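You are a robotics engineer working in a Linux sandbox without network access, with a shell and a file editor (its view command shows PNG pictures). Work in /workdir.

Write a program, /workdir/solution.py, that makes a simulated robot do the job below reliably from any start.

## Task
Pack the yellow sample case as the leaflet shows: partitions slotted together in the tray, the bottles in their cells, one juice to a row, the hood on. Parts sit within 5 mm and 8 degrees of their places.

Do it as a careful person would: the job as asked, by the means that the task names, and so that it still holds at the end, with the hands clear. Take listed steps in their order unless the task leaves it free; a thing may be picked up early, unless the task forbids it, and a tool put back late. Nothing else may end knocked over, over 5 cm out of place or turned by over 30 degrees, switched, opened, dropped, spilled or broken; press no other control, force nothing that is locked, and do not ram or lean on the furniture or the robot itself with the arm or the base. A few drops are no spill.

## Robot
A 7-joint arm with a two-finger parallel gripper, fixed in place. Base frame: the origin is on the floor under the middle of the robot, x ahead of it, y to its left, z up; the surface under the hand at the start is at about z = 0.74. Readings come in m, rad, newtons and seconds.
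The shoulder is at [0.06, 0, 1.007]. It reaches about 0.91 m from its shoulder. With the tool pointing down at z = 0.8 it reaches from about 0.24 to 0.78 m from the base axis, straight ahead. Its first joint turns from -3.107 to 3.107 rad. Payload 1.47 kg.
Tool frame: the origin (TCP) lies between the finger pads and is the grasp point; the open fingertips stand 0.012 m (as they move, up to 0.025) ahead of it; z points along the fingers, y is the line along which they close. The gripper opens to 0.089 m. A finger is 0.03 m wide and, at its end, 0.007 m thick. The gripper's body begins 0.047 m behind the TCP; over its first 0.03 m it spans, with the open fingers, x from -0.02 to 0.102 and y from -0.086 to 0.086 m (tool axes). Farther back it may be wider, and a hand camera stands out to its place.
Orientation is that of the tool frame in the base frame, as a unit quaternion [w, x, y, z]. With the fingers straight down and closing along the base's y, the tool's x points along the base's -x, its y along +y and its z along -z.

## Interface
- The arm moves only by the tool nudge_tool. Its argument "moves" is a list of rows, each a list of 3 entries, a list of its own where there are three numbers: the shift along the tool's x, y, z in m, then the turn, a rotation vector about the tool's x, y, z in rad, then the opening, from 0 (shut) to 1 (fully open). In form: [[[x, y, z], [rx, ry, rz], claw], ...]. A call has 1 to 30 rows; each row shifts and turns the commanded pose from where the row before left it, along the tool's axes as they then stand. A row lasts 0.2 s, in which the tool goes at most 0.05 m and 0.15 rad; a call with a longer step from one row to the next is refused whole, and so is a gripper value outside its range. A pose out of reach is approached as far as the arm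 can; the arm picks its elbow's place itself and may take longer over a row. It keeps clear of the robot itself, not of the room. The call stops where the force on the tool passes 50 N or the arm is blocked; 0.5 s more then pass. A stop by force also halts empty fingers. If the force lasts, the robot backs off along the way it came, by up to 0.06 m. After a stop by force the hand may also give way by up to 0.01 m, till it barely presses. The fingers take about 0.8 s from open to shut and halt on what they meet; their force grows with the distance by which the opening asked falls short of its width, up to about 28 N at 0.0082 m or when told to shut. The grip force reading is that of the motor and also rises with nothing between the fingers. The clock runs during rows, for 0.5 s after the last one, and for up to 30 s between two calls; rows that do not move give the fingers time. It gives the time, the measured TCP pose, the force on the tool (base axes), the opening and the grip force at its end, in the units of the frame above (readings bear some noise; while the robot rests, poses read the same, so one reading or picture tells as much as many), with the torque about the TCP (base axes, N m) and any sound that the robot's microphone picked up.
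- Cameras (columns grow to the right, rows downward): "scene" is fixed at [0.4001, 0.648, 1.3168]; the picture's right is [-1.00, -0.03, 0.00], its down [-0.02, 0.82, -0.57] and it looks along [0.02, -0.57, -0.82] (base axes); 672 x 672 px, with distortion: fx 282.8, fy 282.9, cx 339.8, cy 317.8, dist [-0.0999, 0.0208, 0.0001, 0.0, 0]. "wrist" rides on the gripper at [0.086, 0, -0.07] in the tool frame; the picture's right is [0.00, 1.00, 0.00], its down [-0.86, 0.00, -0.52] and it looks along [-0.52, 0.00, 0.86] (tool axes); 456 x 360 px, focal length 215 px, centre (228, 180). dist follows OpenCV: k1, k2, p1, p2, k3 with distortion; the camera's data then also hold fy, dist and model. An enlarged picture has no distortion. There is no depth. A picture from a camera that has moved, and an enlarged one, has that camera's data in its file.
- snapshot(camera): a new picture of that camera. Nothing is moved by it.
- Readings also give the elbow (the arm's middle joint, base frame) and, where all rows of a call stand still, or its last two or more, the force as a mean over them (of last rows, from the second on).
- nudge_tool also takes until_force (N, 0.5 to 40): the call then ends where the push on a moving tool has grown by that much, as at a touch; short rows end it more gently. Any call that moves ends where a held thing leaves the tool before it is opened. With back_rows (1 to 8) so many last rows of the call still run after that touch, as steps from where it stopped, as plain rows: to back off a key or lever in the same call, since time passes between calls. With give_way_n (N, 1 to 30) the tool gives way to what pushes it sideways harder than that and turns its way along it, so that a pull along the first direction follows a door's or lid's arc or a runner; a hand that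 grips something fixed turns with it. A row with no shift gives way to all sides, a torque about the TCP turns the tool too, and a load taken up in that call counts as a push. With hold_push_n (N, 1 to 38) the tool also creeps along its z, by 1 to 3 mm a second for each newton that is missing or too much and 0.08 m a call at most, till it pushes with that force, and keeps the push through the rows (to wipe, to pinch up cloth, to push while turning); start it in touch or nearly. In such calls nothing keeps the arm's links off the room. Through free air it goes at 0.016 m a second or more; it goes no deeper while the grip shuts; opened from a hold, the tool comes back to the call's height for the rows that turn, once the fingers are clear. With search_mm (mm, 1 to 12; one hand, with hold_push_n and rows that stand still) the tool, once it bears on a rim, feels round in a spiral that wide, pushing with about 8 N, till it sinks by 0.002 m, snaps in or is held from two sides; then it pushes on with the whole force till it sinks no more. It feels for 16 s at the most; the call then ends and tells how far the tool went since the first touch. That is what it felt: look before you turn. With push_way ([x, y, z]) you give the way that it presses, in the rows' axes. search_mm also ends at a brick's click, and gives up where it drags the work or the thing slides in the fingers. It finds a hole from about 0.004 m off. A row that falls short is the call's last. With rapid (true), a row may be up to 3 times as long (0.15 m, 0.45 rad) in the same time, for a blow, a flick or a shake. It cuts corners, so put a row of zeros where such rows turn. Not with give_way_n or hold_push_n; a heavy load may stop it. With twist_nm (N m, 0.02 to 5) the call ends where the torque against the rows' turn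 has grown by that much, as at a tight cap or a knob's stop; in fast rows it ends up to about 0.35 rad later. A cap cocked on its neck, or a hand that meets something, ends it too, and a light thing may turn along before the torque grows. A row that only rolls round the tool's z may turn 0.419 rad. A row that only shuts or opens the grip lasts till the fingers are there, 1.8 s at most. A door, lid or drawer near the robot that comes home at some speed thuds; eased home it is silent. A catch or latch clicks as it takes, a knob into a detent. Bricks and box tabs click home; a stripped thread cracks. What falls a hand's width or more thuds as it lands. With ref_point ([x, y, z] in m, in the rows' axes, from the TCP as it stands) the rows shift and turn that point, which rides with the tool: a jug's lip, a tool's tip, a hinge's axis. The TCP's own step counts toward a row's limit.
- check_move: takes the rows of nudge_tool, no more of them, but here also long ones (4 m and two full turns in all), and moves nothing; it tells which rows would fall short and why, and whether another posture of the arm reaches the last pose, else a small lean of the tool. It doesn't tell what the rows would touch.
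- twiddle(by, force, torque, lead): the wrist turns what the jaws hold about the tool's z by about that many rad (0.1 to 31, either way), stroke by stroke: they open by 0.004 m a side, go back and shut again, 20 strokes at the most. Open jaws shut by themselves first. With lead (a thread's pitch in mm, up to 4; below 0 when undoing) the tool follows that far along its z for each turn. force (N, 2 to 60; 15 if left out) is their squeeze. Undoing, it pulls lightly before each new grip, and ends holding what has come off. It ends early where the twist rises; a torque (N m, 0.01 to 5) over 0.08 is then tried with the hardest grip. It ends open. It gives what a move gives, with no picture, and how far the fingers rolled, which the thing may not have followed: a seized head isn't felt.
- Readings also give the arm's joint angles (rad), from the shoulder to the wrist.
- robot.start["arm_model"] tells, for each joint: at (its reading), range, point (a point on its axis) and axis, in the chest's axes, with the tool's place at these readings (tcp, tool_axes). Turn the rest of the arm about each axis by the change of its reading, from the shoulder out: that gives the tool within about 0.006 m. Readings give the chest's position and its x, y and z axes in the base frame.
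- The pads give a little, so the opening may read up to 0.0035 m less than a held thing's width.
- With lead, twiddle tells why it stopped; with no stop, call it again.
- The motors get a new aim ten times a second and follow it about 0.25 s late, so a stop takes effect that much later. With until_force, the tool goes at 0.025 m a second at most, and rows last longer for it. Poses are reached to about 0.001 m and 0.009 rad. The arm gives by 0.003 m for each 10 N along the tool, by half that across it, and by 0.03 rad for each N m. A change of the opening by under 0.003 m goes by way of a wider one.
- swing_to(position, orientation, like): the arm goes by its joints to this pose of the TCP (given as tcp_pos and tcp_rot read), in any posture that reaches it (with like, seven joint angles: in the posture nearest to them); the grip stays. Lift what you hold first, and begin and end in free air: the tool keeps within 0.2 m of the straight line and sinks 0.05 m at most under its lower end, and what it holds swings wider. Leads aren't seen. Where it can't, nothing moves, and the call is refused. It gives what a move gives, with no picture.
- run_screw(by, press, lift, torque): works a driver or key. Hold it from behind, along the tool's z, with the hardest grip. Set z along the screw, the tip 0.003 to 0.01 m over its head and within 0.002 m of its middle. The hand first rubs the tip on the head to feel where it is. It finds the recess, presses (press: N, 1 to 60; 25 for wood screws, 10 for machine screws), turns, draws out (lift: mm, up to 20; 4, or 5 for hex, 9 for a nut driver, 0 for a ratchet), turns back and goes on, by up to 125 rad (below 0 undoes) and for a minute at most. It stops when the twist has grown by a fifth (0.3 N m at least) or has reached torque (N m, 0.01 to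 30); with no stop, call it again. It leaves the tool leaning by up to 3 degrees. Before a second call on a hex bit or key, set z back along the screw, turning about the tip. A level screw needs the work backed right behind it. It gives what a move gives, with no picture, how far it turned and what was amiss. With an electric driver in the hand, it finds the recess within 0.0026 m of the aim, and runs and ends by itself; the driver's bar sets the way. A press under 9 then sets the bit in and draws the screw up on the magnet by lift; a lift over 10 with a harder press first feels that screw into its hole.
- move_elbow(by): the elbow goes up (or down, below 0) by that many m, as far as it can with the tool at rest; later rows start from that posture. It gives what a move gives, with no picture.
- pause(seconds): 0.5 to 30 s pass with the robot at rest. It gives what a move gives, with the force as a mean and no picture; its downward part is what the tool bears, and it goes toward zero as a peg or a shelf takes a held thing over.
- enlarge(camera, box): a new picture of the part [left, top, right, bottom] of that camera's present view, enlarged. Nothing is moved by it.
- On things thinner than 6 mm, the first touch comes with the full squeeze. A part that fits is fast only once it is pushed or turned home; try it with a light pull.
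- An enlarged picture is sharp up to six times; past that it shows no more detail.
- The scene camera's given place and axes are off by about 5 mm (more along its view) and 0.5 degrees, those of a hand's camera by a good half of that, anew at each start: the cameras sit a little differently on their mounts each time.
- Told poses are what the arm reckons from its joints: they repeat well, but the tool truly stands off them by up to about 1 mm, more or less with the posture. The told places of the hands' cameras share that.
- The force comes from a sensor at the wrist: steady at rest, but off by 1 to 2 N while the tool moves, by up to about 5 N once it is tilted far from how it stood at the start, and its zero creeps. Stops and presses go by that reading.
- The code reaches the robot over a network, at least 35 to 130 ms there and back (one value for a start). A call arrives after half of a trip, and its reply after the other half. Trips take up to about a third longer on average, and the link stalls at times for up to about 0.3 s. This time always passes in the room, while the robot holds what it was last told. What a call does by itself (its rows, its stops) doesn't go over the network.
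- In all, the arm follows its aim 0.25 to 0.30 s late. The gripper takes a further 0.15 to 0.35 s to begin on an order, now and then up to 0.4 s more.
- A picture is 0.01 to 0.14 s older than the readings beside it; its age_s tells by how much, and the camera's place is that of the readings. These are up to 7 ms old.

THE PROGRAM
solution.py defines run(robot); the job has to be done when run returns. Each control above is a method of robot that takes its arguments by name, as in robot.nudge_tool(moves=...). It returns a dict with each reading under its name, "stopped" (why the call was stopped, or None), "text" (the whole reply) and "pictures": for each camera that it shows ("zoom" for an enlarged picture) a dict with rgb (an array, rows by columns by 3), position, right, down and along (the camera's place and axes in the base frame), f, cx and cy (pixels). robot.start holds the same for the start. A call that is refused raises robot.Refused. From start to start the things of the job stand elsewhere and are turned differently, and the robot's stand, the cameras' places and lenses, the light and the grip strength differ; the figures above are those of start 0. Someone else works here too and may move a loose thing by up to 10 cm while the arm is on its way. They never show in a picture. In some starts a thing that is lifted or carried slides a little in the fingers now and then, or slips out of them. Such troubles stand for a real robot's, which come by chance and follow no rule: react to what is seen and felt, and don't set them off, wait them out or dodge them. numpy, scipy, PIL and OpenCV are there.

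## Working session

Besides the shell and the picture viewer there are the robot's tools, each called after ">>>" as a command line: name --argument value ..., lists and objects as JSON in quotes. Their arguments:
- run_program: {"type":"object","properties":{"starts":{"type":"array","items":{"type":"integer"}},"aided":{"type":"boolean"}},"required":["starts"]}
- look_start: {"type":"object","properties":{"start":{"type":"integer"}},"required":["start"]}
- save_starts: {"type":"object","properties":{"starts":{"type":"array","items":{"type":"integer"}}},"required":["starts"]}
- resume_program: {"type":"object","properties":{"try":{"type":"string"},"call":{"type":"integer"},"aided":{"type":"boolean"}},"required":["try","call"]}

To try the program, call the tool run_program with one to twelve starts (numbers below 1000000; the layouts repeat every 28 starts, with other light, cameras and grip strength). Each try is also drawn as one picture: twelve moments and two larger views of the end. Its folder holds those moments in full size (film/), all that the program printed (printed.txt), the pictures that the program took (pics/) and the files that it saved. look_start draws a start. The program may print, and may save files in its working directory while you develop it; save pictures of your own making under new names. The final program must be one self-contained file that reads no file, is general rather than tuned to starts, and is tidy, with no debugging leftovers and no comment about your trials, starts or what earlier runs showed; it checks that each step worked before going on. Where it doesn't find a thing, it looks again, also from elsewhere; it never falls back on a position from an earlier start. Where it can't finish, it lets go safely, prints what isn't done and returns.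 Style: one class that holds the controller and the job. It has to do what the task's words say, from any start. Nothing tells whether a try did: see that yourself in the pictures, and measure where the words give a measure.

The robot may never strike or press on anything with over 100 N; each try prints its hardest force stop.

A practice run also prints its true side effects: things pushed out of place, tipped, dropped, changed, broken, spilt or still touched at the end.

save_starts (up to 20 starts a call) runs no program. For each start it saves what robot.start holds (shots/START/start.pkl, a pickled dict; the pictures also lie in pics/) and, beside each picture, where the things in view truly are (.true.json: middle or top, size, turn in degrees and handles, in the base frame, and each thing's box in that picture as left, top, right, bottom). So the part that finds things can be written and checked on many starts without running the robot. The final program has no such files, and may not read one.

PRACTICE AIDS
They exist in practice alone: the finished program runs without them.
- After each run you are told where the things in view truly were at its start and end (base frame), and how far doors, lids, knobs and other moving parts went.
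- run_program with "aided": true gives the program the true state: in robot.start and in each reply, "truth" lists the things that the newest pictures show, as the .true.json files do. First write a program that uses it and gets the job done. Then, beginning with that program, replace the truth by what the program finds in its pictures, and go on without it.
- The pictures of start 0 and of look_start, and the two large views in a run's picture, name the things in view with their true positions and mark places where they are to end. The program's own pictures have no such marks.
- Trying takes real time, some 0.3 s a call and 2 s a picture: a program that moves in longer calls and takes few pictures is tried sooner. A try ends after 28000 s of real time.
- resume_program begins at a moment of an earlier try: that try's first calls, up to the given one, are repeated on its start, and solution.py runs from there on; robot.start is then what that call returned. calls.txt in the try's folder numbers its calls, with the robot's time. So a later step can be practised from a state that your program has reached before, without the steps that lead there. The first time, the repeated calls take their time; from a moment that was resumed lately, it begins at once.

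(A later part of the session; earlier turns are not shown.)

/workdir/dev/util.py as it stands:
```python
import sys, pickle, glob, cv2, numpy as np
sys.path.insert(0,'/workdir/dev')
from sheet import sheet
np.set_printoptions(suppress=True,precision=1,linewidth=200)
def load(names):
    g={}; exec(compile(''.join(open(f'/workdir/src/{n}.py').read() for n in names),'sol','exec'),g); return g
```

```bash
cd /workdir && cat src/c_arm.py src/d_eyes.py
```

```text
class CasePacker:
    """Controller and job. A step that goes wrong raises RuntimeError; the job then looks afresh and goes on."""

    MOUNT = pose((0.0862, 0, -0.0704), (0, -31.1 * DEG, 0)) @ pose(turn=(0, 0, np.pi / 2))  # camera on the tool
    PAD = 12 * MM  # from the tool's origin to where the pads bear
    CARRY = 1.01  # tool height at which a held part passes over everything of the job
    SPAN = 0.641  # the most that the arm is asked to stretch
    FAST, GENTLE, CREEP = 0.035, 0.012, 0.0015  # way per row: in free air, among things, into a fit

    def __init__(self, robot):
        self.robot = robot
        self.random = np.random.default_rng(0)
        self.mount = self.MOUNT.copy()
        self.gain = np.ones(3, np.float32)
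        self.table_tone = None
        self.overview = []
        self.claw = 1.0
        self.held = self.grip = None
        self.take_readings(robot.start)

        def part(name, model, tint, **more):
            return Rec(name=name, shape=model, tint=tint, T=None, packed=False, **more)

        def card(name, model, slot, offset, seat, gates):
            return part(name, model, 'brown', slot=pose((0, slot * MM, 6 * MM)), seat=seat, gates=gates,
                        pad=(offset * MM, 0, 64 * MM), width=3 * MM, free=freedom(4, 0.6, 4, 0.3, 3, 0.3))

        def bottle(name, colour, x, y):
            return part(name, BOTTLE, 'bottle', colour=colour, seat=pose((x * MM, y * MM, 3 * MM)),
                        gates=(0.080, 0.047), pad=(0, 0, 103 * MM), width=28 * MM, free=freedom(3, 0.7, 4, 1.5, 3))

        # seat: the part's pose in the tray; gates: heights over the seat at which its foot passes a rim;
        # pad: where it is gripped; width: its width there; free: how it can slide in the fingers.
        self.tray = part('tray', TRAY, 'yellow')
        self.holder = part('holder', HOLDER, 'brown', home=None)
        self.cards = [card('long partition', LONG, 48, 0, pose((0, 0, 3 * MM)), (0.047,))] + [
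            card('short partition', SHORT, slot, -24, pose((x * MM, 0, 3 * MM), (0, 0, np.pi / 2)), (0.080, 0.047))
            for slot, x in ((0, 23.5), (-48, -23.5))]
        self.bottles = [bottle(name, colour, x, y)
                        for name, colour, y in (('orange bottle', 'orange', 24.25), ('apple bottle', 'green', -24.25))
                        for x in (-47.6, 0, 47.6)]
        self.hood = part('hood', HOOD, 'yellow', seat=pose((0, 0, 18.5 * MM)), gates=(0.065, 0.0315),
                         pad=(0, 0, 118 * MM), width=6 * MM, free=freedom(3, 0.6, 4, 0.5, 3, 0.5))
        self.steps = self.cards + self.bottles + [self.hood]

    def known(self):
        """The things whose places are known; what is held or packed goes with the hand or the tray."""
        for part in self.steps:
            if part.packed and self.tray.T is not None:
                part.T = self.tray.T @ part.seat
        return [p for p in [self.tray, self.holder] + self.steps if p.T is not None]

    # ---------------------------------------------------------------- moving

    def take_readings(self, reply):
        w, x, y, z = reply['tcp_rot']
        self.tool = pose(reply['tcp_pos'], Rotation.from_quat([x, y, z, w]).as_rotvec())
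        self.width = max(reply['grip_width'], 0.0)
        self.force = np.array(reply['ft_force'])
        if self.held:
            self.held.T = self.tool @ self.grip

    def send(self, rows, **limits):
        """One call to the arm. Tells whether it ran to its end."""
        reply = self.robot.nudge_tool(moves=[[list(map(float, shift)), list(map(float, turn)), self.claw]
                                             for shift, turn in rows], **limits)
        self.take_readings(reply)
        if self.held and (self.width < 0.5 * self.held.width or 'left the tool' in (reply['stopped'] or '')):
            part, self.held = self.held, None
            part.T = None
            raise RuntimeError(f'the {part.name} slipped out of the fingers')
        return not reply['stopped']

    def follow(self, path, **limits):
        """Take the tool through the poses. Tells whether it got through without being stopped."""
        path = [P for A, B in zip([self.tool] + path, path) for P in between(A, B, 0.04)]
        for first in range(0, len(path), 30):
            chunk = path[first:first + 30]
            steps = [inv(A) @ B for A, B in zip([self.tool] + chunk, chunk)]
            if not self.send([(D[:3, 3], turn_of(D)) for D in steps], **limits):
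                return False
            miss = inv(self.tool) @ chunk[-1]
            if norm(miss[:3, 3]) > 8 * MM or norm(turn_of(miss)) > 0.03:
                raise RuntimeError('the arm fell short of a pose')
        return True

    def in_reach(self, T):
        """The pose, slanted outward about the held part's foot if the arm can't reach it as it is."""
        pivot = (T @ self.grip if self.held else T)[:3, 3]
        nudge = pose(pivot, 0.004 * unit(np.cross(pivot - SHOULDER, UP))) @ pose(-pivot)
        for _ in range(250):
            if stretch(T) <= self.SPAN:
                break
            T = nudge @ T
        return T

    def feel(self, T, step, force):
        """Go straight toward a pose until the push grows by that force. Tells whether the tool got there."""
        return self.follow([self.in_reach(P) for P in between(self.tool, T, step)], until_force=force)

    def line(self, T, step=FAST):
        if not self.follow([self.in_reach(P) for P in between(self.tool, T, step)]):
            raise RuntimeError('the arm met something on its way')

    def rise(self):
        if self.tool[2, 3] < self.CARRY - 0.01:
            self.line(raised(self.tool, self.CARRY - self.tool[2, 3]), self.GENTLE if self.held else self.FAST)

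    def travel(self, T):
        """Swing round the robot to a pose over the work, drawing in on the way to pass before the leaflet."""
        self.rise()
        start, end = polar(self.tool), polar(T)
        end[2] = max(end[2], self.CARRY)
        corners = np.array([start, start, end, end])
        if abs(end[1] - start[1]) > 0.2:
            corners[1:3, 0] = np.minimum(corners[1:3, 0], 0.58)
        path = []
        for a, b in zip(corners, corners[1:]):
            d = b - a
            count = int(max(norm(d[:3] * [1, a[0], 1]) / self.FAST, (abs(d[5] - d[1]) + norm(d[3:5])) / 0.11) + 0.99)
            path += [self.in_reach(from_polar(a + d * (k + 1) / count)) for k in range(count)]
        if not self.follow(path):
            raise RuntimeError('the arm met something on its way')

    def go(self, T):
        """Get to a pose: straight if it is near, else over the top of everything."""
        D = inv(self.tool) @ T
        if norm(T[:2, 3] - self.tool[:2, 3]) > 0.07 or norm(turn_of(D)) > 0.5:
            self.travel(T)
        self.line(T)

    def rest(self):
        """Let the arm settle. Gives the upward force on the tool."""
        self.send([((0, 0, 0), (0, 0, 0))] * 2)
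        return self.force[2]

    def set_opening(self, width):
        self.claw = float(np.clip(width / 0.089, 0, 1))
        self.send([((0, 0, 0), (0, 0, 0))])

    def grasp(self, part, grip, width):
        """Shut the fingers on a part that will then sit at `grip` in the tool's frame."""
        self.set_opening(0)
        self.rest()
        if not 0.5 * width < self.width < width + 3 * MM:
            self.set_opening(self.width + 0.025)
            raise RuntimeError(f'the fingers missed the {part.name}')
        self.held, self.grip = part, grip
        part.T = self.tool @ grip

    def release(self, play=0.010):
        self.held = None
        self.set_opening(self.width + play)

    # ---------------------------------------------------------------- seeing

    def snap(self, points=None):
        """A picture from the hand's camera, enlarged round the points if some are given."""
        if points is None:
            return self.view_of(self.robot.snapshot(camera='wrist')['pictures']['wrist'])
        lens = self.robot.start['pictures']['wrist']
        size = np.array(lens['rgb'].shape[1::-1], float)
        at = pixels(Rec(f=lens['f'], centre=[lens['cx'], lens['cy']]), apply(inv(self.tool @ self.mount), points))
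        low, high = at.min(0).clip(0, size), at.max(0).clip(0, size)
        half = size / 2 * np.clip(((high - low + 36) / size).max(), 1 / 5, 1)
        middle = ((low + high) / 2).clip(half, size - half)
        window = np.r_[middle - half, middle + half].round().tolist()
        return self.view_of(self.robot.enlarge(camera='wrist', box=window)['pictures']['zoom'])

    def view_of(self, picture):
        """A picture with the tool's pose and what is needed to measure in it."""
        view = Rec(rgb=picture['rgb'].astype(np.float32), f=picture['f'], tool=self.tool.copy(),
                   centre=np.array([picture['cx'], picture['cy']]) - 0.5, hand=hand_shape(self.width))
        view.camera = view.tool @ self.mount
        self.develop(view)
        return view

    def develop(self, view):
        balanced = cv2.GaussianBlur(view.rgb * self.gain, (0, 0), 0.7)
        view.classes = colour_classes(balanced)
        view.classes['bottle'] = sum(view.classes[c] for c in ('orange', 'green', 'yellow')).clip(0, 1)
        red, green, blue = cv2.split(balanced)
        view.tones = cv2.merge([(red + green + blue) / 3, red - green, 0.7 * (green - blue)])

    def balance(self, views):
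        """Take the colour cast from the grey table, the darker part of all that has little colour."""
        rgb = np.vstack([v.rgb[~shadow(v, v.hand, v.tool)] for v in views])
        grey = rgb[rgb.min(1) > 0.7 * rgb.max(1)]
        grey = np.median(grey[grey.sum(1) <= np.percentile(grey.sum(1), 40)], axis=0)
        self.gain = (grey.mean() / grey).astype(np.float32)
        self.table_tone = grey.mean()
        for view in views:
            self.develop(view)

    def edge_points(self, part, view):
        """Points on the part's edges that the camera can see, in the part's frame; with the edge's direction
        and a weight by which long edges don't drown the short ones."""
        to_camera = inv(view.camera) @ part.T
        eye = inv(to_camera)[:3, 3]
        edges = outline(part.shape, eye)
        along = edges[:, 1] - edges[:, 0]
        seen_length = norm(np.diff(pixels(view, apply(to_camera, edges)), axis=1)[:, 0], axis=1)
        counts = np.where(seen_length > 2, np.clip(seen_length / 6, 1, 150), 0).astype(int)
        which = np.repeat(np.arange(len(edges)), counts)
        share = np.concatenate([(np.arange(n) + 1) / (n + 1) for n in counts])
        points = edges[which, 0] + along[which] * share[:, None]
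        at = pixels(view, apply(to_camera, points))
        keep = ((at > 4) & (at < np.array(view.rgb.shape[1::-1]) - 5)).all(1)
        keep[keep] = ~ray_hits(part.shape.solids, eye, points[keep], shrink=0.4 * MM)
        for model, T in [(view.hand, view.tool)] + [(p.shape, p.T) for p in self.known() if p is not part]:
            into = inv(T) @ part.T
            keep[keep] = ~ray_hits(model.solids, apply(into, eye), apply(into, points[keep]))
        which = which[keep]
        return points[keep], unit(along[which]), np.minimum(1, (np.bincount(which)[which] / 5) ** -0.5)

    def edge_profiles(self, part, view, frame, spread, reach):
        """For each edge point: how much 101 places across it look like that edge, the step between them,
        how far the point moves across with each freedom of the part and of the camera, and its weight."""
        points, along, weight = self.edge_points(part, view)
        if not len(points):
            return np.zeros((0, 101)), np.zeros(0), np.zeros((0, 12)), np.zeros(0)
        to_camera, to_frame = inv(view.camera) @ part.T, inv(frame) @ view.camera
        X = apply(to_camera, points)
        across = np.cross(X, along @ to_camera[:3, :3].T)
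        across /= norm(across[:, :2], axis=1, keepdims=True)
        normal = across @ to_frame[:3, :3].T
        moves = np.hstack([normal, np.cross(apply(to_frame, X), normal), -across, -np.cross(X, across)]) * spread

        pixel = X[:, 2] / view.f
        step = np.maximum(np.maximum(reach * norm(moves, axis=1), 2 * MM) / 50, 0.4 * pixel)
        offsets = np.arange(-55, 56) * (step / pixel)[:, None]
        at = pixels(view, X)[:, None] + offsets[..., None] * across[:, None, :2]
        within = sample(np.ones(view.rgb.shape[:2], np.float32), at) > 0.99
        contrast = 5 * norm(gaussian_filter1d(sample(view.tones, at), 2, axis=1, order=1), axis=2)
        contrast = contrast[:, 5:-5] * (within[:, :-10] & within[:, 10:])

        # The part's own colour has to lie on the side where the model has its body.
        colour = sample(view.classes[part.tint], at)
        for side, own in ((-1, colour[:, :-10]), (1, colour[:, 10:])):
            beside = X + side * np.maximum(5 * step, 0.4 * MM)[:, None] * across * [1, 1, 0]
            body = ray_hits(part.shape.solids, inv(to_camera)[:3, 3], apply(inv(to_camera), 5 * beside))
            contrast *= np.where(body[:, None], 0.25 + 0.75 * own, 1 - 0.4 * own)
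        return contrast, step, moves, weight

    def fit(self, part, views, free, frame=None, mount_free=freedom()):
        """Move the part's model onto its edges in the views, within its freedom about `frame` (its own by
        default), and the camera's mount within its own. Gives the share of the edges that were found."""
        frame = part.T.copy() if frame is None else frame
        T0, mount0 = part.T.copy(), self.mount.copy()
        spread = np.r_[free, mount_free]
        x, support = np.zeros(12), 0.0
        for reach, near in ((3.2, None), (1.0, None), (0, 0.7 * MM), (0, 0.45 * MM), (0, 0.35 * MM)):
            contrast, step, moves, weight = (np.concatenate(a) for a in zip(
                *(self.edge_profiles(part, view, frame, spread, reach) for view in views)))
            if len(step) < 12:
                return 0.0
            if near is None:
                x = self.search_edges(contrast, moves / step[:, None], weight, x, (spread > 0) * reach / 3)
            else:
                x, support = self.snap_to_edges(contrast, step, moves, weight, x, np.maximum(near, 4 * step))
            d = x * spread
            part.T = frame @ pose(d[:3], d[3:6]) @ inv(frame) @ T0
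            self.mount = mount0 @ pose(d[6:9], d[9:])
            for view in views:
                view.camera = view.tool @ self.mount
        return support

    def search_edges(self, contrast, moves, weight, x, spread):
        rows = self.random.permutation(len(moves))[:600]
        merit = np.pad(contrast[rows] / (contrast[rows] + 15), ((0, 0), (1, 1))) * weight[rows, None]

        def score(guesses):
            at = np.clip(51.5 + (guesses - x) @ moves[rows].T, 0, 102).astype(int)
            return merit[np.arange(len(rows)), at].sum(1) - 0.3 * (guesses ** 2).sum(1)

        guesses = x + 1.2 * spread * self.random.normal(size=(4000, 12)) * self.random.uniform(0.2, 1.2, (4000, 1))
        return climb(score, np.vstack([x, guesses]), spread, self.random)[0]

    @staticmethod
    def snap_to_edges(contrast, step, moves, weight, x, near):
        """Robust least squares on the nearest clear edge of each profile."""
        peaks = (contrast[:, 1:-1] > contrast[:, :-2]) & (contrast[:, 1:-1] >= contrast[:, 2:])
        merit = peaks * contrast[:, 1:-1] * np.exp(-0.5 * (np.arange(-49, 50) * (step / near)[:, None]) ** 2)
        rows, best = np.arange(len(step)), merit.argmax(1) + 1
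        before, peak, after = (contrast[rows, best + k] for k in (-1, 0, 1))
        found = (best - 50 + 0.5 * (before - after) / np.minimum(before - 2 * peak + after, -1e-6)) * step
        trust = peak ** 2 / (peak ** 2 + 12 ** 2) * (merit.max(1) > 0.5)
        d = np.zeros(12)
        for _ in range(8):
            pull = weight * trust / (0.25 * near ** 2 + 2 * (found - moves @ d) ** 2)
            d = np.linalg.solve(moves.T * pull @ moves + np.eye(12), moves.T @ (pull * found) - x)
        fits = (trust > 0.15) & (abs(found - moves @ d) < np.maximum(near, 0.7 * MM))
        return x + d, np.average(fits, weights=weight)

    def evidence(self, view, tint):
        """Per pixel: 1 for the colour, -1 for bare ground, 0 for what may hide it; and what is in sight."""
        coloured = np.clip(view.classes['bottle'] + view.classes['brown'], 0, 1)
        bright = view.tones[..., 0] > 1.6 * self.table_tone
        merit = view.classes[tint] * view.unclaimed - (1 - coloured) * np.where(bright, 0.6, 1.5)
        return cv2.merge([(merit * view.in_sight).astype(np.float32), view.in_sight.astype(np.float32)])

    def seek(self, points, tint, views):
        """The place and heading on the table at which the points best fall on that colour in all views."""
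        images = [self.evidence(view, tint) for view in views]
        points = points[self.random.permutation(len(points))[:130]].astype(np.float32)

        def score(guesses, points=points):
            x, y, yaw = guesses.T.astype(np.float32)[..., None]
            cos, sin = np.cos(yaw), np.sin(yaw)
            world = cv2.merge([x + cos * points[:, 0] - sin * points[:, 1], y + sin * points[:, 0] + cos * points[:, 1],
                               0 * x + points[:, 2] + np.float32(TABLE)])
            total = sum(sample(image, pixels(view, cv2.transform(world, inv(view.camera)[:3])))
                        for view, image in zip(views, images))
            return (total[..., 0] / np.maximum(total[..., 1], 2)).mean(1)

        grid = np.array(list(product(np.arange(-0.35, 1.0, 0.012), np.arange(-0.75, 1.0, 0.012), [0])))
        grid = grid[abs(norm(grid[:, :2] - SHOULDER[:2], axis=1) - 0.58) < 0.37]
        seeds = grid[np.argsort(-score(grid, points[:20] * np.float32([0.4, 0.4, 1])))[:250]]
        guesses = np.repeat(seeds, 12, axis=0) + self.random.normal(size=(3000, 3)) * [0.006, 0.006, 4]
        (x, y, yaw), merit = climb(score, guesses, np.array([0.02, 0.02, 0.6]), self.random, brood=400)
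        return pose((x, y, TABLE), (0, 0, yaw)), merit

    # ---------------------------------------------------------------- finding the things

    def sweep(self):
        """Pictures straight down from an arc over the table, each way for as long as things lie ahead."""
        views, first = {}, np.clip(bearing(self.tool[:3, 3]), -0.6, 1.5)
        for way in (1, -1):
            for k in range(0, 7 * way, way):
                if not -1.2 < first + 0.42 * k < 2.2:
                    break
                if k not in views:
                    self.travel(from_polar([0.5, first + 0.42 * k, 1.15, 0.45, 0, 0]))
                    view = views[k] = self.snap()
                    view.in_sight = ~shadow(view, view.hand, view.tool)
                    if self.held:
                        view.in_sight &= ~cv2.dilate(shadow(view, self.held.shape, self.held.T).astype(np.uint8),
                                                     np.ones((41, 41))).astype(bool)
                rgb = views[k].rgb
                vivid = (rgb.min(2) < 0.5 * rgb.max(2)) & (rgb[..., 2] < rgb[..., 1]) & (rgb[..., 1] > 50)
                left, right = np.array_split(vivid & views[k].in_sight, 2, axis=1)
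                if (left if way > 0 else right).sum() < 60 and k != 0:
                    break
        return list(views.values())

    def survey(self):
        """Find everything that stands on the table, the big things first."""
        if not self.held:
            self.set_opening(0.089)
        views = self.overview = self.sweep()
        self.balance(views)
        for view in views:
            view.unclaimed = np.ones(view.in_sight.shape, np.float32)

        def claim(parts):
            for part, view in product(parts, views):
                view.unclaimed[shadow(view, part.shape, part.T)] = 0

        def find(part, points, least):
            T, merit = self.seek(points, part.tint, views)
            if part.T is not None and T[:2, 0] @ part.T[:2, 0] < 0 and part.shape is not HOLDER:
                T = T @ pose(turn=(0, 0, np.pi))
            part.T = T if merit > least else None
            return merit > least

        if self.held is not self.hood and find(self.hood, HOOD.skin, 0.5):
            claim([self.hood])
        if find(self.tray, TRAY.skin, 0.15):
            claim([p for p in self.known() if p.packed or p is self.tray])
        racked = self.racked()
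        if find(self.holder, np.vstack([HOLDER.skin] + [apply(c.slot, c.shape.skin) for c in racked]), 0.15):
            for card in racked:
                card.T = self.holder.T @ card.slot
            claim([self.holder] + racked)
        for bottle in self.bottles:
            if not bottle.packed and bottle is not self.held:
                finds = [(*self.seek(apply(rest, LABEL_AND_CAP), bottle.colour, views), rest)
                         for rest in (np.eye(4), LYING)]
                T, merit, rest = max(finds, key=lambda found: found[1])
                bottle.T = T @ rest if merit > 0.12 else None
                claim([bottle] if merit > 0.12 else [])

    def racked(self):
        return [card for card in self.cards if not card.packed and card is not self.held]

    def on_table(self, points):
        """Whether the overview shows the dark table top, and nothing pale, beneath all of these points."""
        ground = (points * [1, 1, 0] + TABLE * UP)[None]
        pale = dark = 0
        for view in self.overview:
            bare = view.in_sight & (view.classes['bottle'] + view.classes['brown'] < 0.3)
            bright = view.tones[..., 0] > 1.6 * self.table_tone
            at = pixels(view, apply(inv(view.camera), ground))
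            pale += sample(np.float32(bare & bright), at)
            dark += sample(np.float32(bare & ~bright), at)
        return bool((pale <= 0.3 * dark + 0.3).all() and np.mean(dark > 0.5) > 0.4)

    def look_at(self, parts, T):
        """An enlarged picture of the parts from a tool pose."""
        self.go(T)
        self.rest()
        return self.snap(np.vstack([apply(p.T, p.shape.skin) for p in parts]))

    def fit_on_table(self, part, views, doubt):
        """Refine where a thing stands or lies, given in mm how far off it may be. Tells whether it is there."""
        before = part.T
        frame = pose(apply(part.T, part.shape.skin).mean(0))
        turns = part.shape is not BOTTLE or tilt(part.T) > 1
        if self.fit(part, views, freedom(doubt, doubt, rz=0.5 * doubt * turns), frame) > 0.6:
            return True
        part.T = before
        return False

    def calibrate(self):
        """Find how the camera sits on the hand from pictures of the tray from all round."""
        if self.tray.T is None:
            raise RuntimeError('the tray was not found')
        middle = self.tray.T[:3, 3]
        views = [self.look_at([self.tray], hand(middle + height * UP, bearing(middle) + turn) @ pose((-0.02, 0, 0)))
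                 for turn, height in ((-1.4, 0.20), (0, 0.28), (0, 0.17), (1.4, 0.20))]
        for doubt in (6, 2):
            self.fit(self.tray, views, freedom(doubt, doubt, rz=doubt / 2), mount_free=freedom(3, 3, 3, 0.3, 0.3, 0.3))
        if min(self.fit(self.tray, [view], freedom(0.4, 0.4)) for view in views) < 0.7:
            self.mount = self.MOUNT.copy()
            raise RuntimeError('the pictures of the tray disagree')
```

```bash
cd /workdir && cat src/e_job.py src/z_debug.py dev/rp.py
```

```text
    # ---------------------------------------------------------------- planning

    def clearance(self, T, opening, but):
        """The room between the hand at a pose and the known things, but for the given ones."""
        solids = hand_shape(opening).solids + WRIST.solids
        near = [p for p in self.known() if not any(p is q for q in but) and norm(p.T[:2, 3] - T[:2, 3]) < 0.4]
        return min([gap_to(solids, apply(inv(T) @ p.T, p.shape.skin)) for p in near], default=1.0)

    def room_for(self, model, T, but):
        """The room between a model at a pose and the known things, but for the given ones."""
        return min(gap_to(model.solids, apply(inv(T) @ p.T, p.shape.skin))
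                   for p in self.known() if not any(p is q for q in but))

    def can_reach(self, T, lift):
        return stretch(raised(T, lift)) < self.SPAN - 0.003 and abs(roll(T)) < 2.3

    @staticmethod
    def turns_of(part, T):
        """The poses in which a part looks the same as at T."""
        if part.shape is BOTTLE:
            return [pose(T[:3, 3], (0, 0, bearing(T[:3, 3]) + a)) for a in np.arange(-4, 5) * np.pi / 8]
        return [T, T @ pose(turn=(0, 0, np.pi))]

    def hold_on(self, part, lean):
        """The tool's pose in the part's frame for a grip with that lean."""
        return hand(part.pad, 0, lean) @ pose((0, 0, -self.PAD))

    def plan_grip(self, part, T):
        """The least leaning grip that the arm can reach both on the part at T and at its seat, with room
        for the hand. Gives the part's pose, turned with x toward the camera, and the hold; or None."""
        seats = self.turns_of(part, self.tray.T @ part.seat)
        entry = part.gates[-1 if part is self.hood else 0] + 0.005
        plans = []
        for turned in self.turns_of(part, upright(T)):
            for lean in np.arange(0, 46 if part.shape is BOTTLE else 17, 2) * DEG:
                hold = self.hold_on(part, lean)
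                if self.can_reach(turned @ hold, 0.025) and any(self.can_reach(S @ hold, entry) for S in seats):
                    room = self.clearance(turned @ hold, part.width + 0.024, [part, self.holder] + self.racked())
                    cost = lean + 0.1 * abs(roll(turned @ hold)) + 30 * max(0, 0.008 - room)
                    plans.append((cost, turned, hold))
                    break
        return min(plans, key=lambda plan: plan[0])[1:] if plans else None

    def free_spots(self, part, hold, rest=np.eye(4)):
        """Poses, the nearest first, in which a part can be set on bare table with that hold."""
        spots = [from_polar([r, turn, TABLE, 0, 0, 0])[:3, 3]
                 for r in np.arange(0.38, 0.67, 0.03) for turn in np.arange(-0.9, 2.0, 0.06)]
        rim = np.array(circle(0, 0.03 + norm(apply(rest, part.shape.skin)[:, :2], axis=1).max(), 12))
        for spot in sorted(spots, key=lambda s: norm(s[:2] - self.tool[:2, 3])):
            if self.room_for(part.shape, pose(spot) @ rest, [part]) < 0.025 or not self.on_table(spot + rim):
                continue
            for turn in np.array([0, 1, -1, 2, -2, 3, -3, 4, -4, 5, -5, 6]) * np.pi / 6:
                T = pose(spot, (0, 0, bearing(spot) + turn)) @ rest
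                if self.room_for(part.shape, T, [part]) > 0.025 and self.hand_fits(T @ hold, part):
                    yield T

    def hand_fits(self, T, part):
        """Whether the open hand can be at a low pose: in reach, over the table and clear of other things."""
        body = apply(T, WRIST.skin)
        low = body[body[:, 2] < TABLE + 0.08]
        return (self.can_reach(T, 0.04) and body[:, 2].min() > TABLE + 0.012
                and self.clearance(T, part.width + 0.035, [part]) > 0.004
                and (not len(low) or self.on_table(low[norm(low[:, :2], axis=1) > 0.55]) if
                     (norm(low[:, :2], axis=1) > 0.55).any() else True))

    # ---------------------------------------------------------------- taking a part

    def locate(self, part):
        """Look closely at a loose part, from where the hand will take it."""
        if part.T is None or self.tray.T is None or (part.tint == 'brown' and self.holder.T is None):
            raise RuntimeError(f'the {part.name} or the tray was not found')
        plan = self.plan_grip(part, part.T) if tilt(part.T) < 1 else None
        top = apply(part.T, part.shape.skin).mean(0) * [1, 1, 0] + UP * apply(part.T, part.shape.skin)[:, 2].max()
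        if plan:
            over = raised(plan[0] @ plan[1], 0.075)
        else:
            yaw = min(self.turns_of(part, upright(part.T)), key=lambda T: abs(roll(hand(top, heading(T)))))
            over = hand(top * [1, 1, 0] + UP * (TABLE + 0.18), heading(yaw))
        if part.tint == 'brown':
            self.locate_rack(part, over)
        elif not self.fit_on_table(part, [self.look_at([part], over)], 7):
            raise RuntimeError(f'the {part.name} is not where it was')

    def locate_rack(self, card, over):
        things = [self.holder] + self.racked()
        views = [self.look_at(things, over @ pose((0, side, 0))) for side in (-0.028, 0.028)]
        if not self.fit_on_table(self.holder, views, 6):
            raise RuntimeError('the holder is not where it was')
        if self.holder.home is None:
            self.holder.home = self.holder.T
        for other in self.racked():
            other.T = self.holder.T @ other.slot
        for other in sorted(self.racked(), key=lambda c: c is card):
            support = self.fit(other, views, freedom(6, 0.8, 0.3, 2.5, 0.2, 0.7))
        if support < 0.6:
            raise RuntimeError(f'the {card.name} is not in its slot')

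    def take(self, part):
        """Grip a part that has just been located."""
        plan = self.plan_grip(part, part.T)
        if plan is None:
            raise RuntimeError(f'the {part.name} is out of reach')
        T, hold = plan
        self.set_opening(part.width + 0.024)
        self.go(raised(T @ hold, 0.045))
        if not self.feel(T @ hold, self.GENTLE, 6):
            raise RuntimeError(f'the fingers met something beside the {part.name}')
        slid = (inv(T @ hold) @ self.tool)[:3, 3] * [1, 0, 1]
        self.grasp(part, inv(hold @ pose(slid)), part.width)

    def way_free(self, shift):
        """Whether the holder, with its partitions, can be pushed that far over the table."""
        rack = [self.holder] + [card for card in self.cards if not card.packed]
        rim = apply(pose(shift) @ self.holder.T, np.array(list(product((-0.04, 0.04), (-0.062, 0.062), [0]))))
        return self.on_table(rim) and all(self.room_for(p.shape, pose(t * shift) @ p.T, rack) > 0.004
                                          for p in rack for t in (0.25, 0.5, 0.75, 1))

    def push_holder(self, shift):
        """Slide the holder across its slots by the partition that is in the fingers."""
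        if not self.feel(pose(shift) @ self.tool, 0.005, 8):
            raise RuntimeError('the holder sticks')
        for thing in [self.holder] + self.racked():
            thing.T = pose(shift) @ thing.T

    def draw_holder_in(self):
        """Draw the holder toward the robot until every partition in it can be reached."""
        across = self.holder.T[:3, 1] * np.sign(self.holder.T[:3, 1] @ (SHOULDER - self.holder.T[:3, 3]))
        nearest = min(self.racked(), key=lambda card: norm(card.T[:3, 3] - SHOULDER))
        for way in np.arange(0.01, 0.16, 0.005):
            if all(self.plan_grip(card, pose((way - 0.006) * across) @ card.T) for card in self.racked()):
                break
        if not self.way_free(way * across):
            raise RuntimeError('the holder is out of reach and there is no room to draw it in')
        self.locate(nearest)
        self.take(nearest)
        self.push_holder(way * across)
        self.release(0.02)
        self.line(raised(self.tool, 0.06), self.GENTLE)

    def fetch(self, part):
        """Find a part, make it ready to be taken if need be, and lift it."""
        self.locate(part)
        if part.shape is BOTTLE and tilt(part.T) > 1:
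            self.stand_up(part)
            self.locate(part)
        if part.tint == 'brown' and not self.plan_grip(part, part.T):
            self.draw_holder_in()
            self.locate(part)
        self.take(part)
        if part.tint == 'brown' and not self.racked():
            back = self.holder.T[:3, 1] * (self.holder.T[:3, 1] @ (self.holder.home - self.holder.T)[:3, 3])
            if norm(back) > 0.015 and self.way_free(back):
                self.push_holder(back)
        self.line(raised(self.tool, 0.025), self.GENTLE)
        self.rise()

    # ---------------------------------------------------------------- putting a part in

    def seat_pose(self, part, height):
        """The tool pose that holds the part straight, that high over its seat."""
        poses = [raised(S, height) @ inv(self.grip) for S in self.turns_of(part, self.tray.T @ part.seat)]
        return min(poses, key=lambda T: abs(roll(T)) + 100 * max(0, stretch(T) - self.SPAN))

    def aim(self, part, height, doubt):
        """Hold the part over its seat and measure both it and the tray. Gives how far it is off."""
        T = self.seat_pose(part, height)
        if part is self.hood:  # it hides the tray unless it is drawn back
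            edge = apply(T @ self.grip, np.array([0.0835, 0, 0.1015]))
            camera = T @ self.mount
            ray = unit(edge - camera[:3, 3]) + unit(camera[:3, :3] @ [0, -0.8, 1])
            seen = camera[:3, 3] + ray * (TABLE + 0.05 - camera[2, 3]) / ray[2]
            T = pose(apply(T @ self.grip, np.array([0.072, 0, 0])) * [1, 1, 0] - seen * [1, 1, 0]) @ T
        views = [self.look_at([self.tray, part], T)]
        if part.shape is not BOTTLE:
            end = part.shape.skin[part.shape.skin[:, 0] > part.shape.skin[:, 0].max() - 0.012]
            rim = TRAY.skin[(apply(inv(self.tool) @ self.tray.T, TRAY.skin)[:, 0] > 0.08) & (TRAY.skin[:, 2] > 0.04)]
            views.append(self.snap(apply(self.tray.T, rim) if part is self.hood and len(rim) else apply(part.T, end)))
        in_hand = self.fit(part, views, part.free, self.tool @ pose((0, 0, self.PAD))) > 0.5
        if not in_hand:
            raise RuntimeError(f'the {part.name} has shifted too far in the fingers')
        self.grip = inv(self.tool) @ part.T
        if not self.fit_on_table(self.tray, views, doubt):
            raise RuntimeError('the tray is not where it was')

    def lower_in(self, part):
        """Lower the held part into its seat, feeling at each rim whether it passes. Tells whether it is home."""
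        self.line(self.seat_pose(part, part.gates[0] + 0.005), self.GENTLE)
        self.rest()
        self.line(self.seat_pose(part, part.gates[0] + 0.005), self.GENTLE)
        unloaded = self.rest()
        for gate in part.gates:
            if not (self.feel(self.seat_pose(part, gate + 0.004), 0.005, 4)
                    and self.feel(self.seat_pose(part, gate - 0.004), self.CREEP, 4)
                    and self.rest() < unloaded + 1.5):
                return False
        if self.feel(self.seat_pose(part, 0.006), 0.005, 4):
            self.feel(self.seat_pose(part, -0.002), self.CREEP, 3)
        return part.T[2, 3] < TABLE + part.seat[2, 3] + 0.009

    def put_in(self, part):
        """Carry the held part to the tray and seat it."""
        above = max(part.gates[0] + 0.03, 0.125 - part.seat[2, 3])
        self.aim(part, above, 6)
        for _ in range(4):
            self.aim(part, above if part is self.hood else part.gates[0] + 0.012, 2)
            if self.lower_in(part):
                self.release()
                self.line(raised(self.tool, 0.04), self.GENTLE)
                return
            self.line(raised(self.tool, TABLE + part.seat[2, 3] + above - part.T[2, 3]), self.GENTLE)
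        raise RuntimeError(f'the {part.name} does not go in')

    def check_seat(self, part):
        """Look whether the part that was let go sits in its place."""
        T = raised(self.tool, 0.04) @ pose((0, 0.03 * (part.tint == 'brown'), 0))
        view = self.look_at([self.tray, part], T)
        if part is not self.hood:
            self.fit_on_table(self.tray, [view], 3)
        part.T = seat = self.tray.T @ part.seat
        support = self.fit(part, [view], freedom(1.5, 1.5, 3, 2, 2, 1 * (part.shape is not BOTTLE)))
        off = apply(inv(seat) @ part.T, np.array([0, 0, 0.04])) - [0, 0, 0.04]
        if support < 0.5 or norm(off) > 0.004 or tilt(part.T) > 5 * DEG:
            raise RuntimeError(f'the {part.name} does not sit right')
        part.packed = True

    # ---------------------------------------------------------------- the job

    def pack(self, part):
        if self.held is not part:
            self.fetch(part)
        self.put_in(part)
        self.check_seat(part)

    def persist(self, step, *what):
        """Do a step; after a mishap, get clear, look at everything again and try anew."""
        for tries_left in range(5, -1, -1):
            try:
                return step(*what)
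            except RuntimeError as mishap:
                if not tries_left:
                    raise
                print(f'{mishap}; looking again')
                self.survey()

    def run(self):
        try:
            self.rise()
            start = polar(self.tool)
            self.travel(from_polar(np.r_[start[:5], np.clip(start[5], -1.5, 1.5)]))
            self.take_readings(self.robot.move_elbow(by=0.1))
            self.survey()
            self.persist(self.calibrate)
            for part in self.steps:
                self.persist(self.pack, part)
            self.rise()
        except (RuntimeError, self.robot.Refused) as failure:
            print(f'Stopped: {failure}. Not packed:', ', '.join(p.name for p in self.steps if not p.packed))


def run(robot):
    CasePacker(robot).run()


import pickle, traceback
np.set_printoptions(suppress=True, precision=1, linewidth=200)
LOG = open('log.txt', 'w')
def log(*a): print(*a, file=LOG, flush=True)
NAMES = {'tray': 'shelf tray', 'hood': 'case hood', 'holder': 'partition holder', 'orange bottle': 'orange juice bottle', 'apple bottle': 'apple juice bottle'}
class Debug(CasePacker):
    pics = []; fits = []; truth = []; time = 0; last = None
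    def take_readings(self, reply):
        super().take_readings(reply); self.truth = reply.get('truth') or self.truth; self.time = reply['time']; self.last = reply
        if reply.get('stopped') or 'out of reach' in reply.get('text', '') or 'sound' in reply.get('text', ''):
            log('   t%.0f' % self.time, [l[:90] for l in reply['text'].split('\n') if l.startswith(('stopped', 'out of', 'sound'))], self.tool[:3, 3] * 1e3, self.force)
    def view_of(self, p):
        v = super().view_of(p); v.n = len(self.pics)
        self.pics.append(dict(rgb=p['rgb'], f=p['f'], cx=p['cx'], cy=p['cy'], T=self.tool.copy(), w=self.width, truth=self.truth, mount=self.mount.copy(), gain=self.gain, time=self.time)); return v
    def err(self, part):
        c = [t for t in self.truth if t['name'] == NAMES.get(part.name, part.name)]
        if not c or part.T is None: return ''
        mid = apply(part.T, np.array([0, 0, c[0]['size'][2] / 2])); t = min(c, key=lambda t: norm(t['centre'] - mid))
        return 'ERR %s yaw %.1f tilt %.1f/%d' % (part.T[:3, :3].T @ (mid - t['centre']) * 1e3, 0 if part.shape is BOTTLE else (heading(part.T) / DEG - t['yaw'] + 90) % 180 - 90, tilt(part.T) / DEG, t['tilt'])
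    def fit(self, part, views, free, frame=None, mount_free=freedom()):
        T0 = part.T.copy(); r = super().fit(part, views, free, frame, mount_free); D = inv(T0) @ part.T
        K = self.known()
        self.fits.append(dict(name=part.name, T0=T0, T=part.T.copy(), views=[v.n for v in views], free=free, frame=frame, support=r, held=part is self.held, mount=self.mount.copy(), others=[(p.name, p.T.copy()) for p in K if p is not part]))
        log('  f%d t%.0f' % (len(self.fits) - 1, self.time), part.name, 'HELD' if part is self.held else '', [v.n for v in views], '%.2f' % r, 'd', D[:3, 3] * 1e3, turn_of(D) / DEG, self.err(part)); return r
    def seek(self, points, tint, views):
        T, m = super().seek(points, tint, views); self.merits.append('%s %.2f' % (tint[0], m)); return T, m
    def survey(self):
        self.merits = []; super().survey(); log('SURVEY', [v.n for v in self.overview], self.merits)
        log('  ', [(p.name[:5], None if p.T is None else (p.T[:2, 3] * 1e3).round().astype(int).tolist(), p.T is not None and tilt(p.T) > 1) for p in [self.tray, self.holder] + self.steps if not p.packed])
    def calibrate(self):
        super().calibrate(); D = inv(self.MOUNT) @ self.mount; log('MOUNT', D[:3, 3] * 1e3, turn_of(D) * 1e3)
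    def rest(self):
        r = super().rest()
        if self.held and self.held.T[2, 3] < 0.86 and self.tray.T is not None and norm(self.held.T[:2, 3] - self.tray.T[:2, 3]) < .08:
            D = inv(self.tray.T @ self.held.seat) @ self.held.T; log('   at', D[:3, 3] * 1e3, 'yaw %.2f tilt %.2f' % ((heading(D) / DEG + 90) % 180 - 90, tilt(D) / DEG), 'F', self.force)
        return r
    def lower_in(self, part):
        r = super().lower_in(part); log('  lower_in', r, 'left %.1f' % ((part.T[2, 3] - TABLE - part.seat[2, 3]) * 1e3), self.force)
        if not r: print('blocked:', part.name)
        return r
    def pack(self, part):
        log('PACK', part.name, 't%.0f' % self.time)
        try: super().pack(part)
        except Exception as e: log('TROUBLE', repr(e), traceback.format_exc().count('\n'), [l.split()[-1] for l in traceback.format_exc().split('\n') if 'File' in l]); raise
    def grasp(self, part, grip, width):
        super().grasp(part, grip, width); log('  grasp', part.name, 'lean %.0f roll %.2f stretch %.3f w %.1f' % (180 - tilt(self.tool) / DEG, roll(self.tool), stretch(self.tool), self.width * 1e3), self.last['joint angles'])
def run(robot):
    d = Debug(robot)
    try: d.run()
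    finally:
        for p in d.pics: p['rgb'] = cv2.imencode('.png', p['rgb'])[1]
        pickle.dump(dict(pics=d.pics, fits=d.fits), open('dbg.pkl', 'wb'))
import sys,time; sys.path.insert(0,'/workdir/dev'); sys.path.insert(0,'/workdir')
from util import *
from final import *
import final
NAMES = {'tray': 'shelf tray', 'hood': 'case hood', 'holder': 'partition holder', 'orange bottle': 'orange juice bottle', 'apple bottle': 'apple juice bottle'}
class Replay(CasePacker):
    def __init__(s,run):
        super().__init__(Rec(start=dict(tcp_rot=[1,0,0,0],tcp_pos=[0,0,0],grip_width=0,ft_force=[0,0,0])))
        s.d=pickle.load(open(glob.glob(f'/workdir/runs/{run}*/dbg.pkl')[0],'rb')); s.proto={p.name:p for p in [s.tray,s.holder]+s.steps}
    def known(s): return s.others
    def view(s,n,mount=None):
        p=dict(s.d['pics'][n]); p['rgb']=cv2.imdecode(p['rgb'],1); s.tool=p['T']; s.width=p['w']; s.gain=p['gain']; s.mount=p['mount'] if mount is None else mount
        v=s.view_of(p); v.truth=p['truth']; return v
    def mk(s,name,T): return Rec(**{**vars(s.proto[name]),'T':T.copy()})
    def setup(s,k):
        f=s.d['fits'][k]; V=[s.view(n,f['mount']) for n in f['views']]; s.others=[s.mk(*o) for o in f['others']]; return f,s.mk(f['name'],f['T0']),V
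    def err(s,part,v):
        c=[t for t in v.truth if t['name']==NAMES.get(part.name,part.name)]
        if not c: return None
        mid=apply(part.T,np.array([0,0,c[0]['size'][2]/2])); t=min(c,key=lambda t:norm(t['centre']-mid))
        return np.r_[part.T[:3,:3].T@(mid-t['centre'])*1e3,0 if part.shape is BOTTLE else (heading(part.T)/DEG-t['yaw']+90)%180-90,tilt(part.T)/DEG-t['tilt']]
    def draw(s,v,parts,k=2):
        im=cv2.resize(v.rgb.astype('u1'),None,fx=k,fy=k,interpolation=cv2.INTER_CUBIC)
        for p,col in zip(parts,((0,255,255),(255,0,255),(255,255,255))*4):
            pts,_,_=s.edge_points(p,v)
            for u in pixels(v,apply(inv(v.camera)@p.T,pts)): cv2.circle(im,tuple((((u+.5)*k-.5)*8).astype(int).tolist()),10,col,-1,cv2.LINE_AA,3)
        return im
if __name__=='__main__':
    r=Replay(sys.argv[1]); ims=[]; L=[]
    for a in sys.argv[2:]:
        if a[0]=='p': ims.append(cv2.resize(r.view(int(a[1:])).rgb.astype('u1'),None,fx=2,fy=2)); L.append(a); continue
        f,p,V=r.setup(int(a)); p.T=f['T']; ims+=[r.draw(v,[p]) for v in V]; L+=[a]*len(V)
    sheet(ims,'/tmp/s.png',2 if len(ims)<5 else 3,w=800 if len(ims)<5 else 600,labels=L)
```

>>> run_program --starts '[107]' --aided true

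```text
start 107: the program ran to its end; ended at 521 s after 409 calls; force stops 0; side effects: none; picture: runs/016_start107/film.png
truly, at the start (base frame, m): shelf tray middle [0.568, 0.236, 0.765], turned 51.0 degrees; long partition middle [0.504, 0.541, 0.786], turned -53.0 degrees; short partition middle [0.428, 0.483, 0.786], turned -53.0 degrees; short partition middle [0.466, 0.512, 0.786], turned -53.0 degrees; orange juice bottle middle [0.473, 0.097, 0.796], turned -157.0 degrees; orange juice bottle middle [0.549, 0.39, 0.796], turned 130.0 degrees; orange juice bottle middle [0.651, 0.508, 0.796], turned 117.0 degrees; apple juice bottle middle [0.389, 0.08, 0.796], turned -110.0 degrees; apple juice bottle middle [0.631, 0.369, 0.796], turned 168.0 degrees; apple juice bottle middle [0.414, 0.264, 0.796], turned -96.0 degrees; case hood middle [0.55, -0.046, 0.805], turned 178.0 degrees; partition holder middle [0.465, 0.512, 0.752], turned -53.0 degrees
truly, at the end (base frame, m): shelf tray middle [0.568, 0.235, 0.765], turned 51.0 degrees; case hood middle [0.568, 0.236, 0.824], turned -129.0 degrees; leaflet middle [0.829, 0.295, 0.873], turned -97.0 degrees; partition holder middle [0.465, 0.511, 0.752], turned -52.0 degrees
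```

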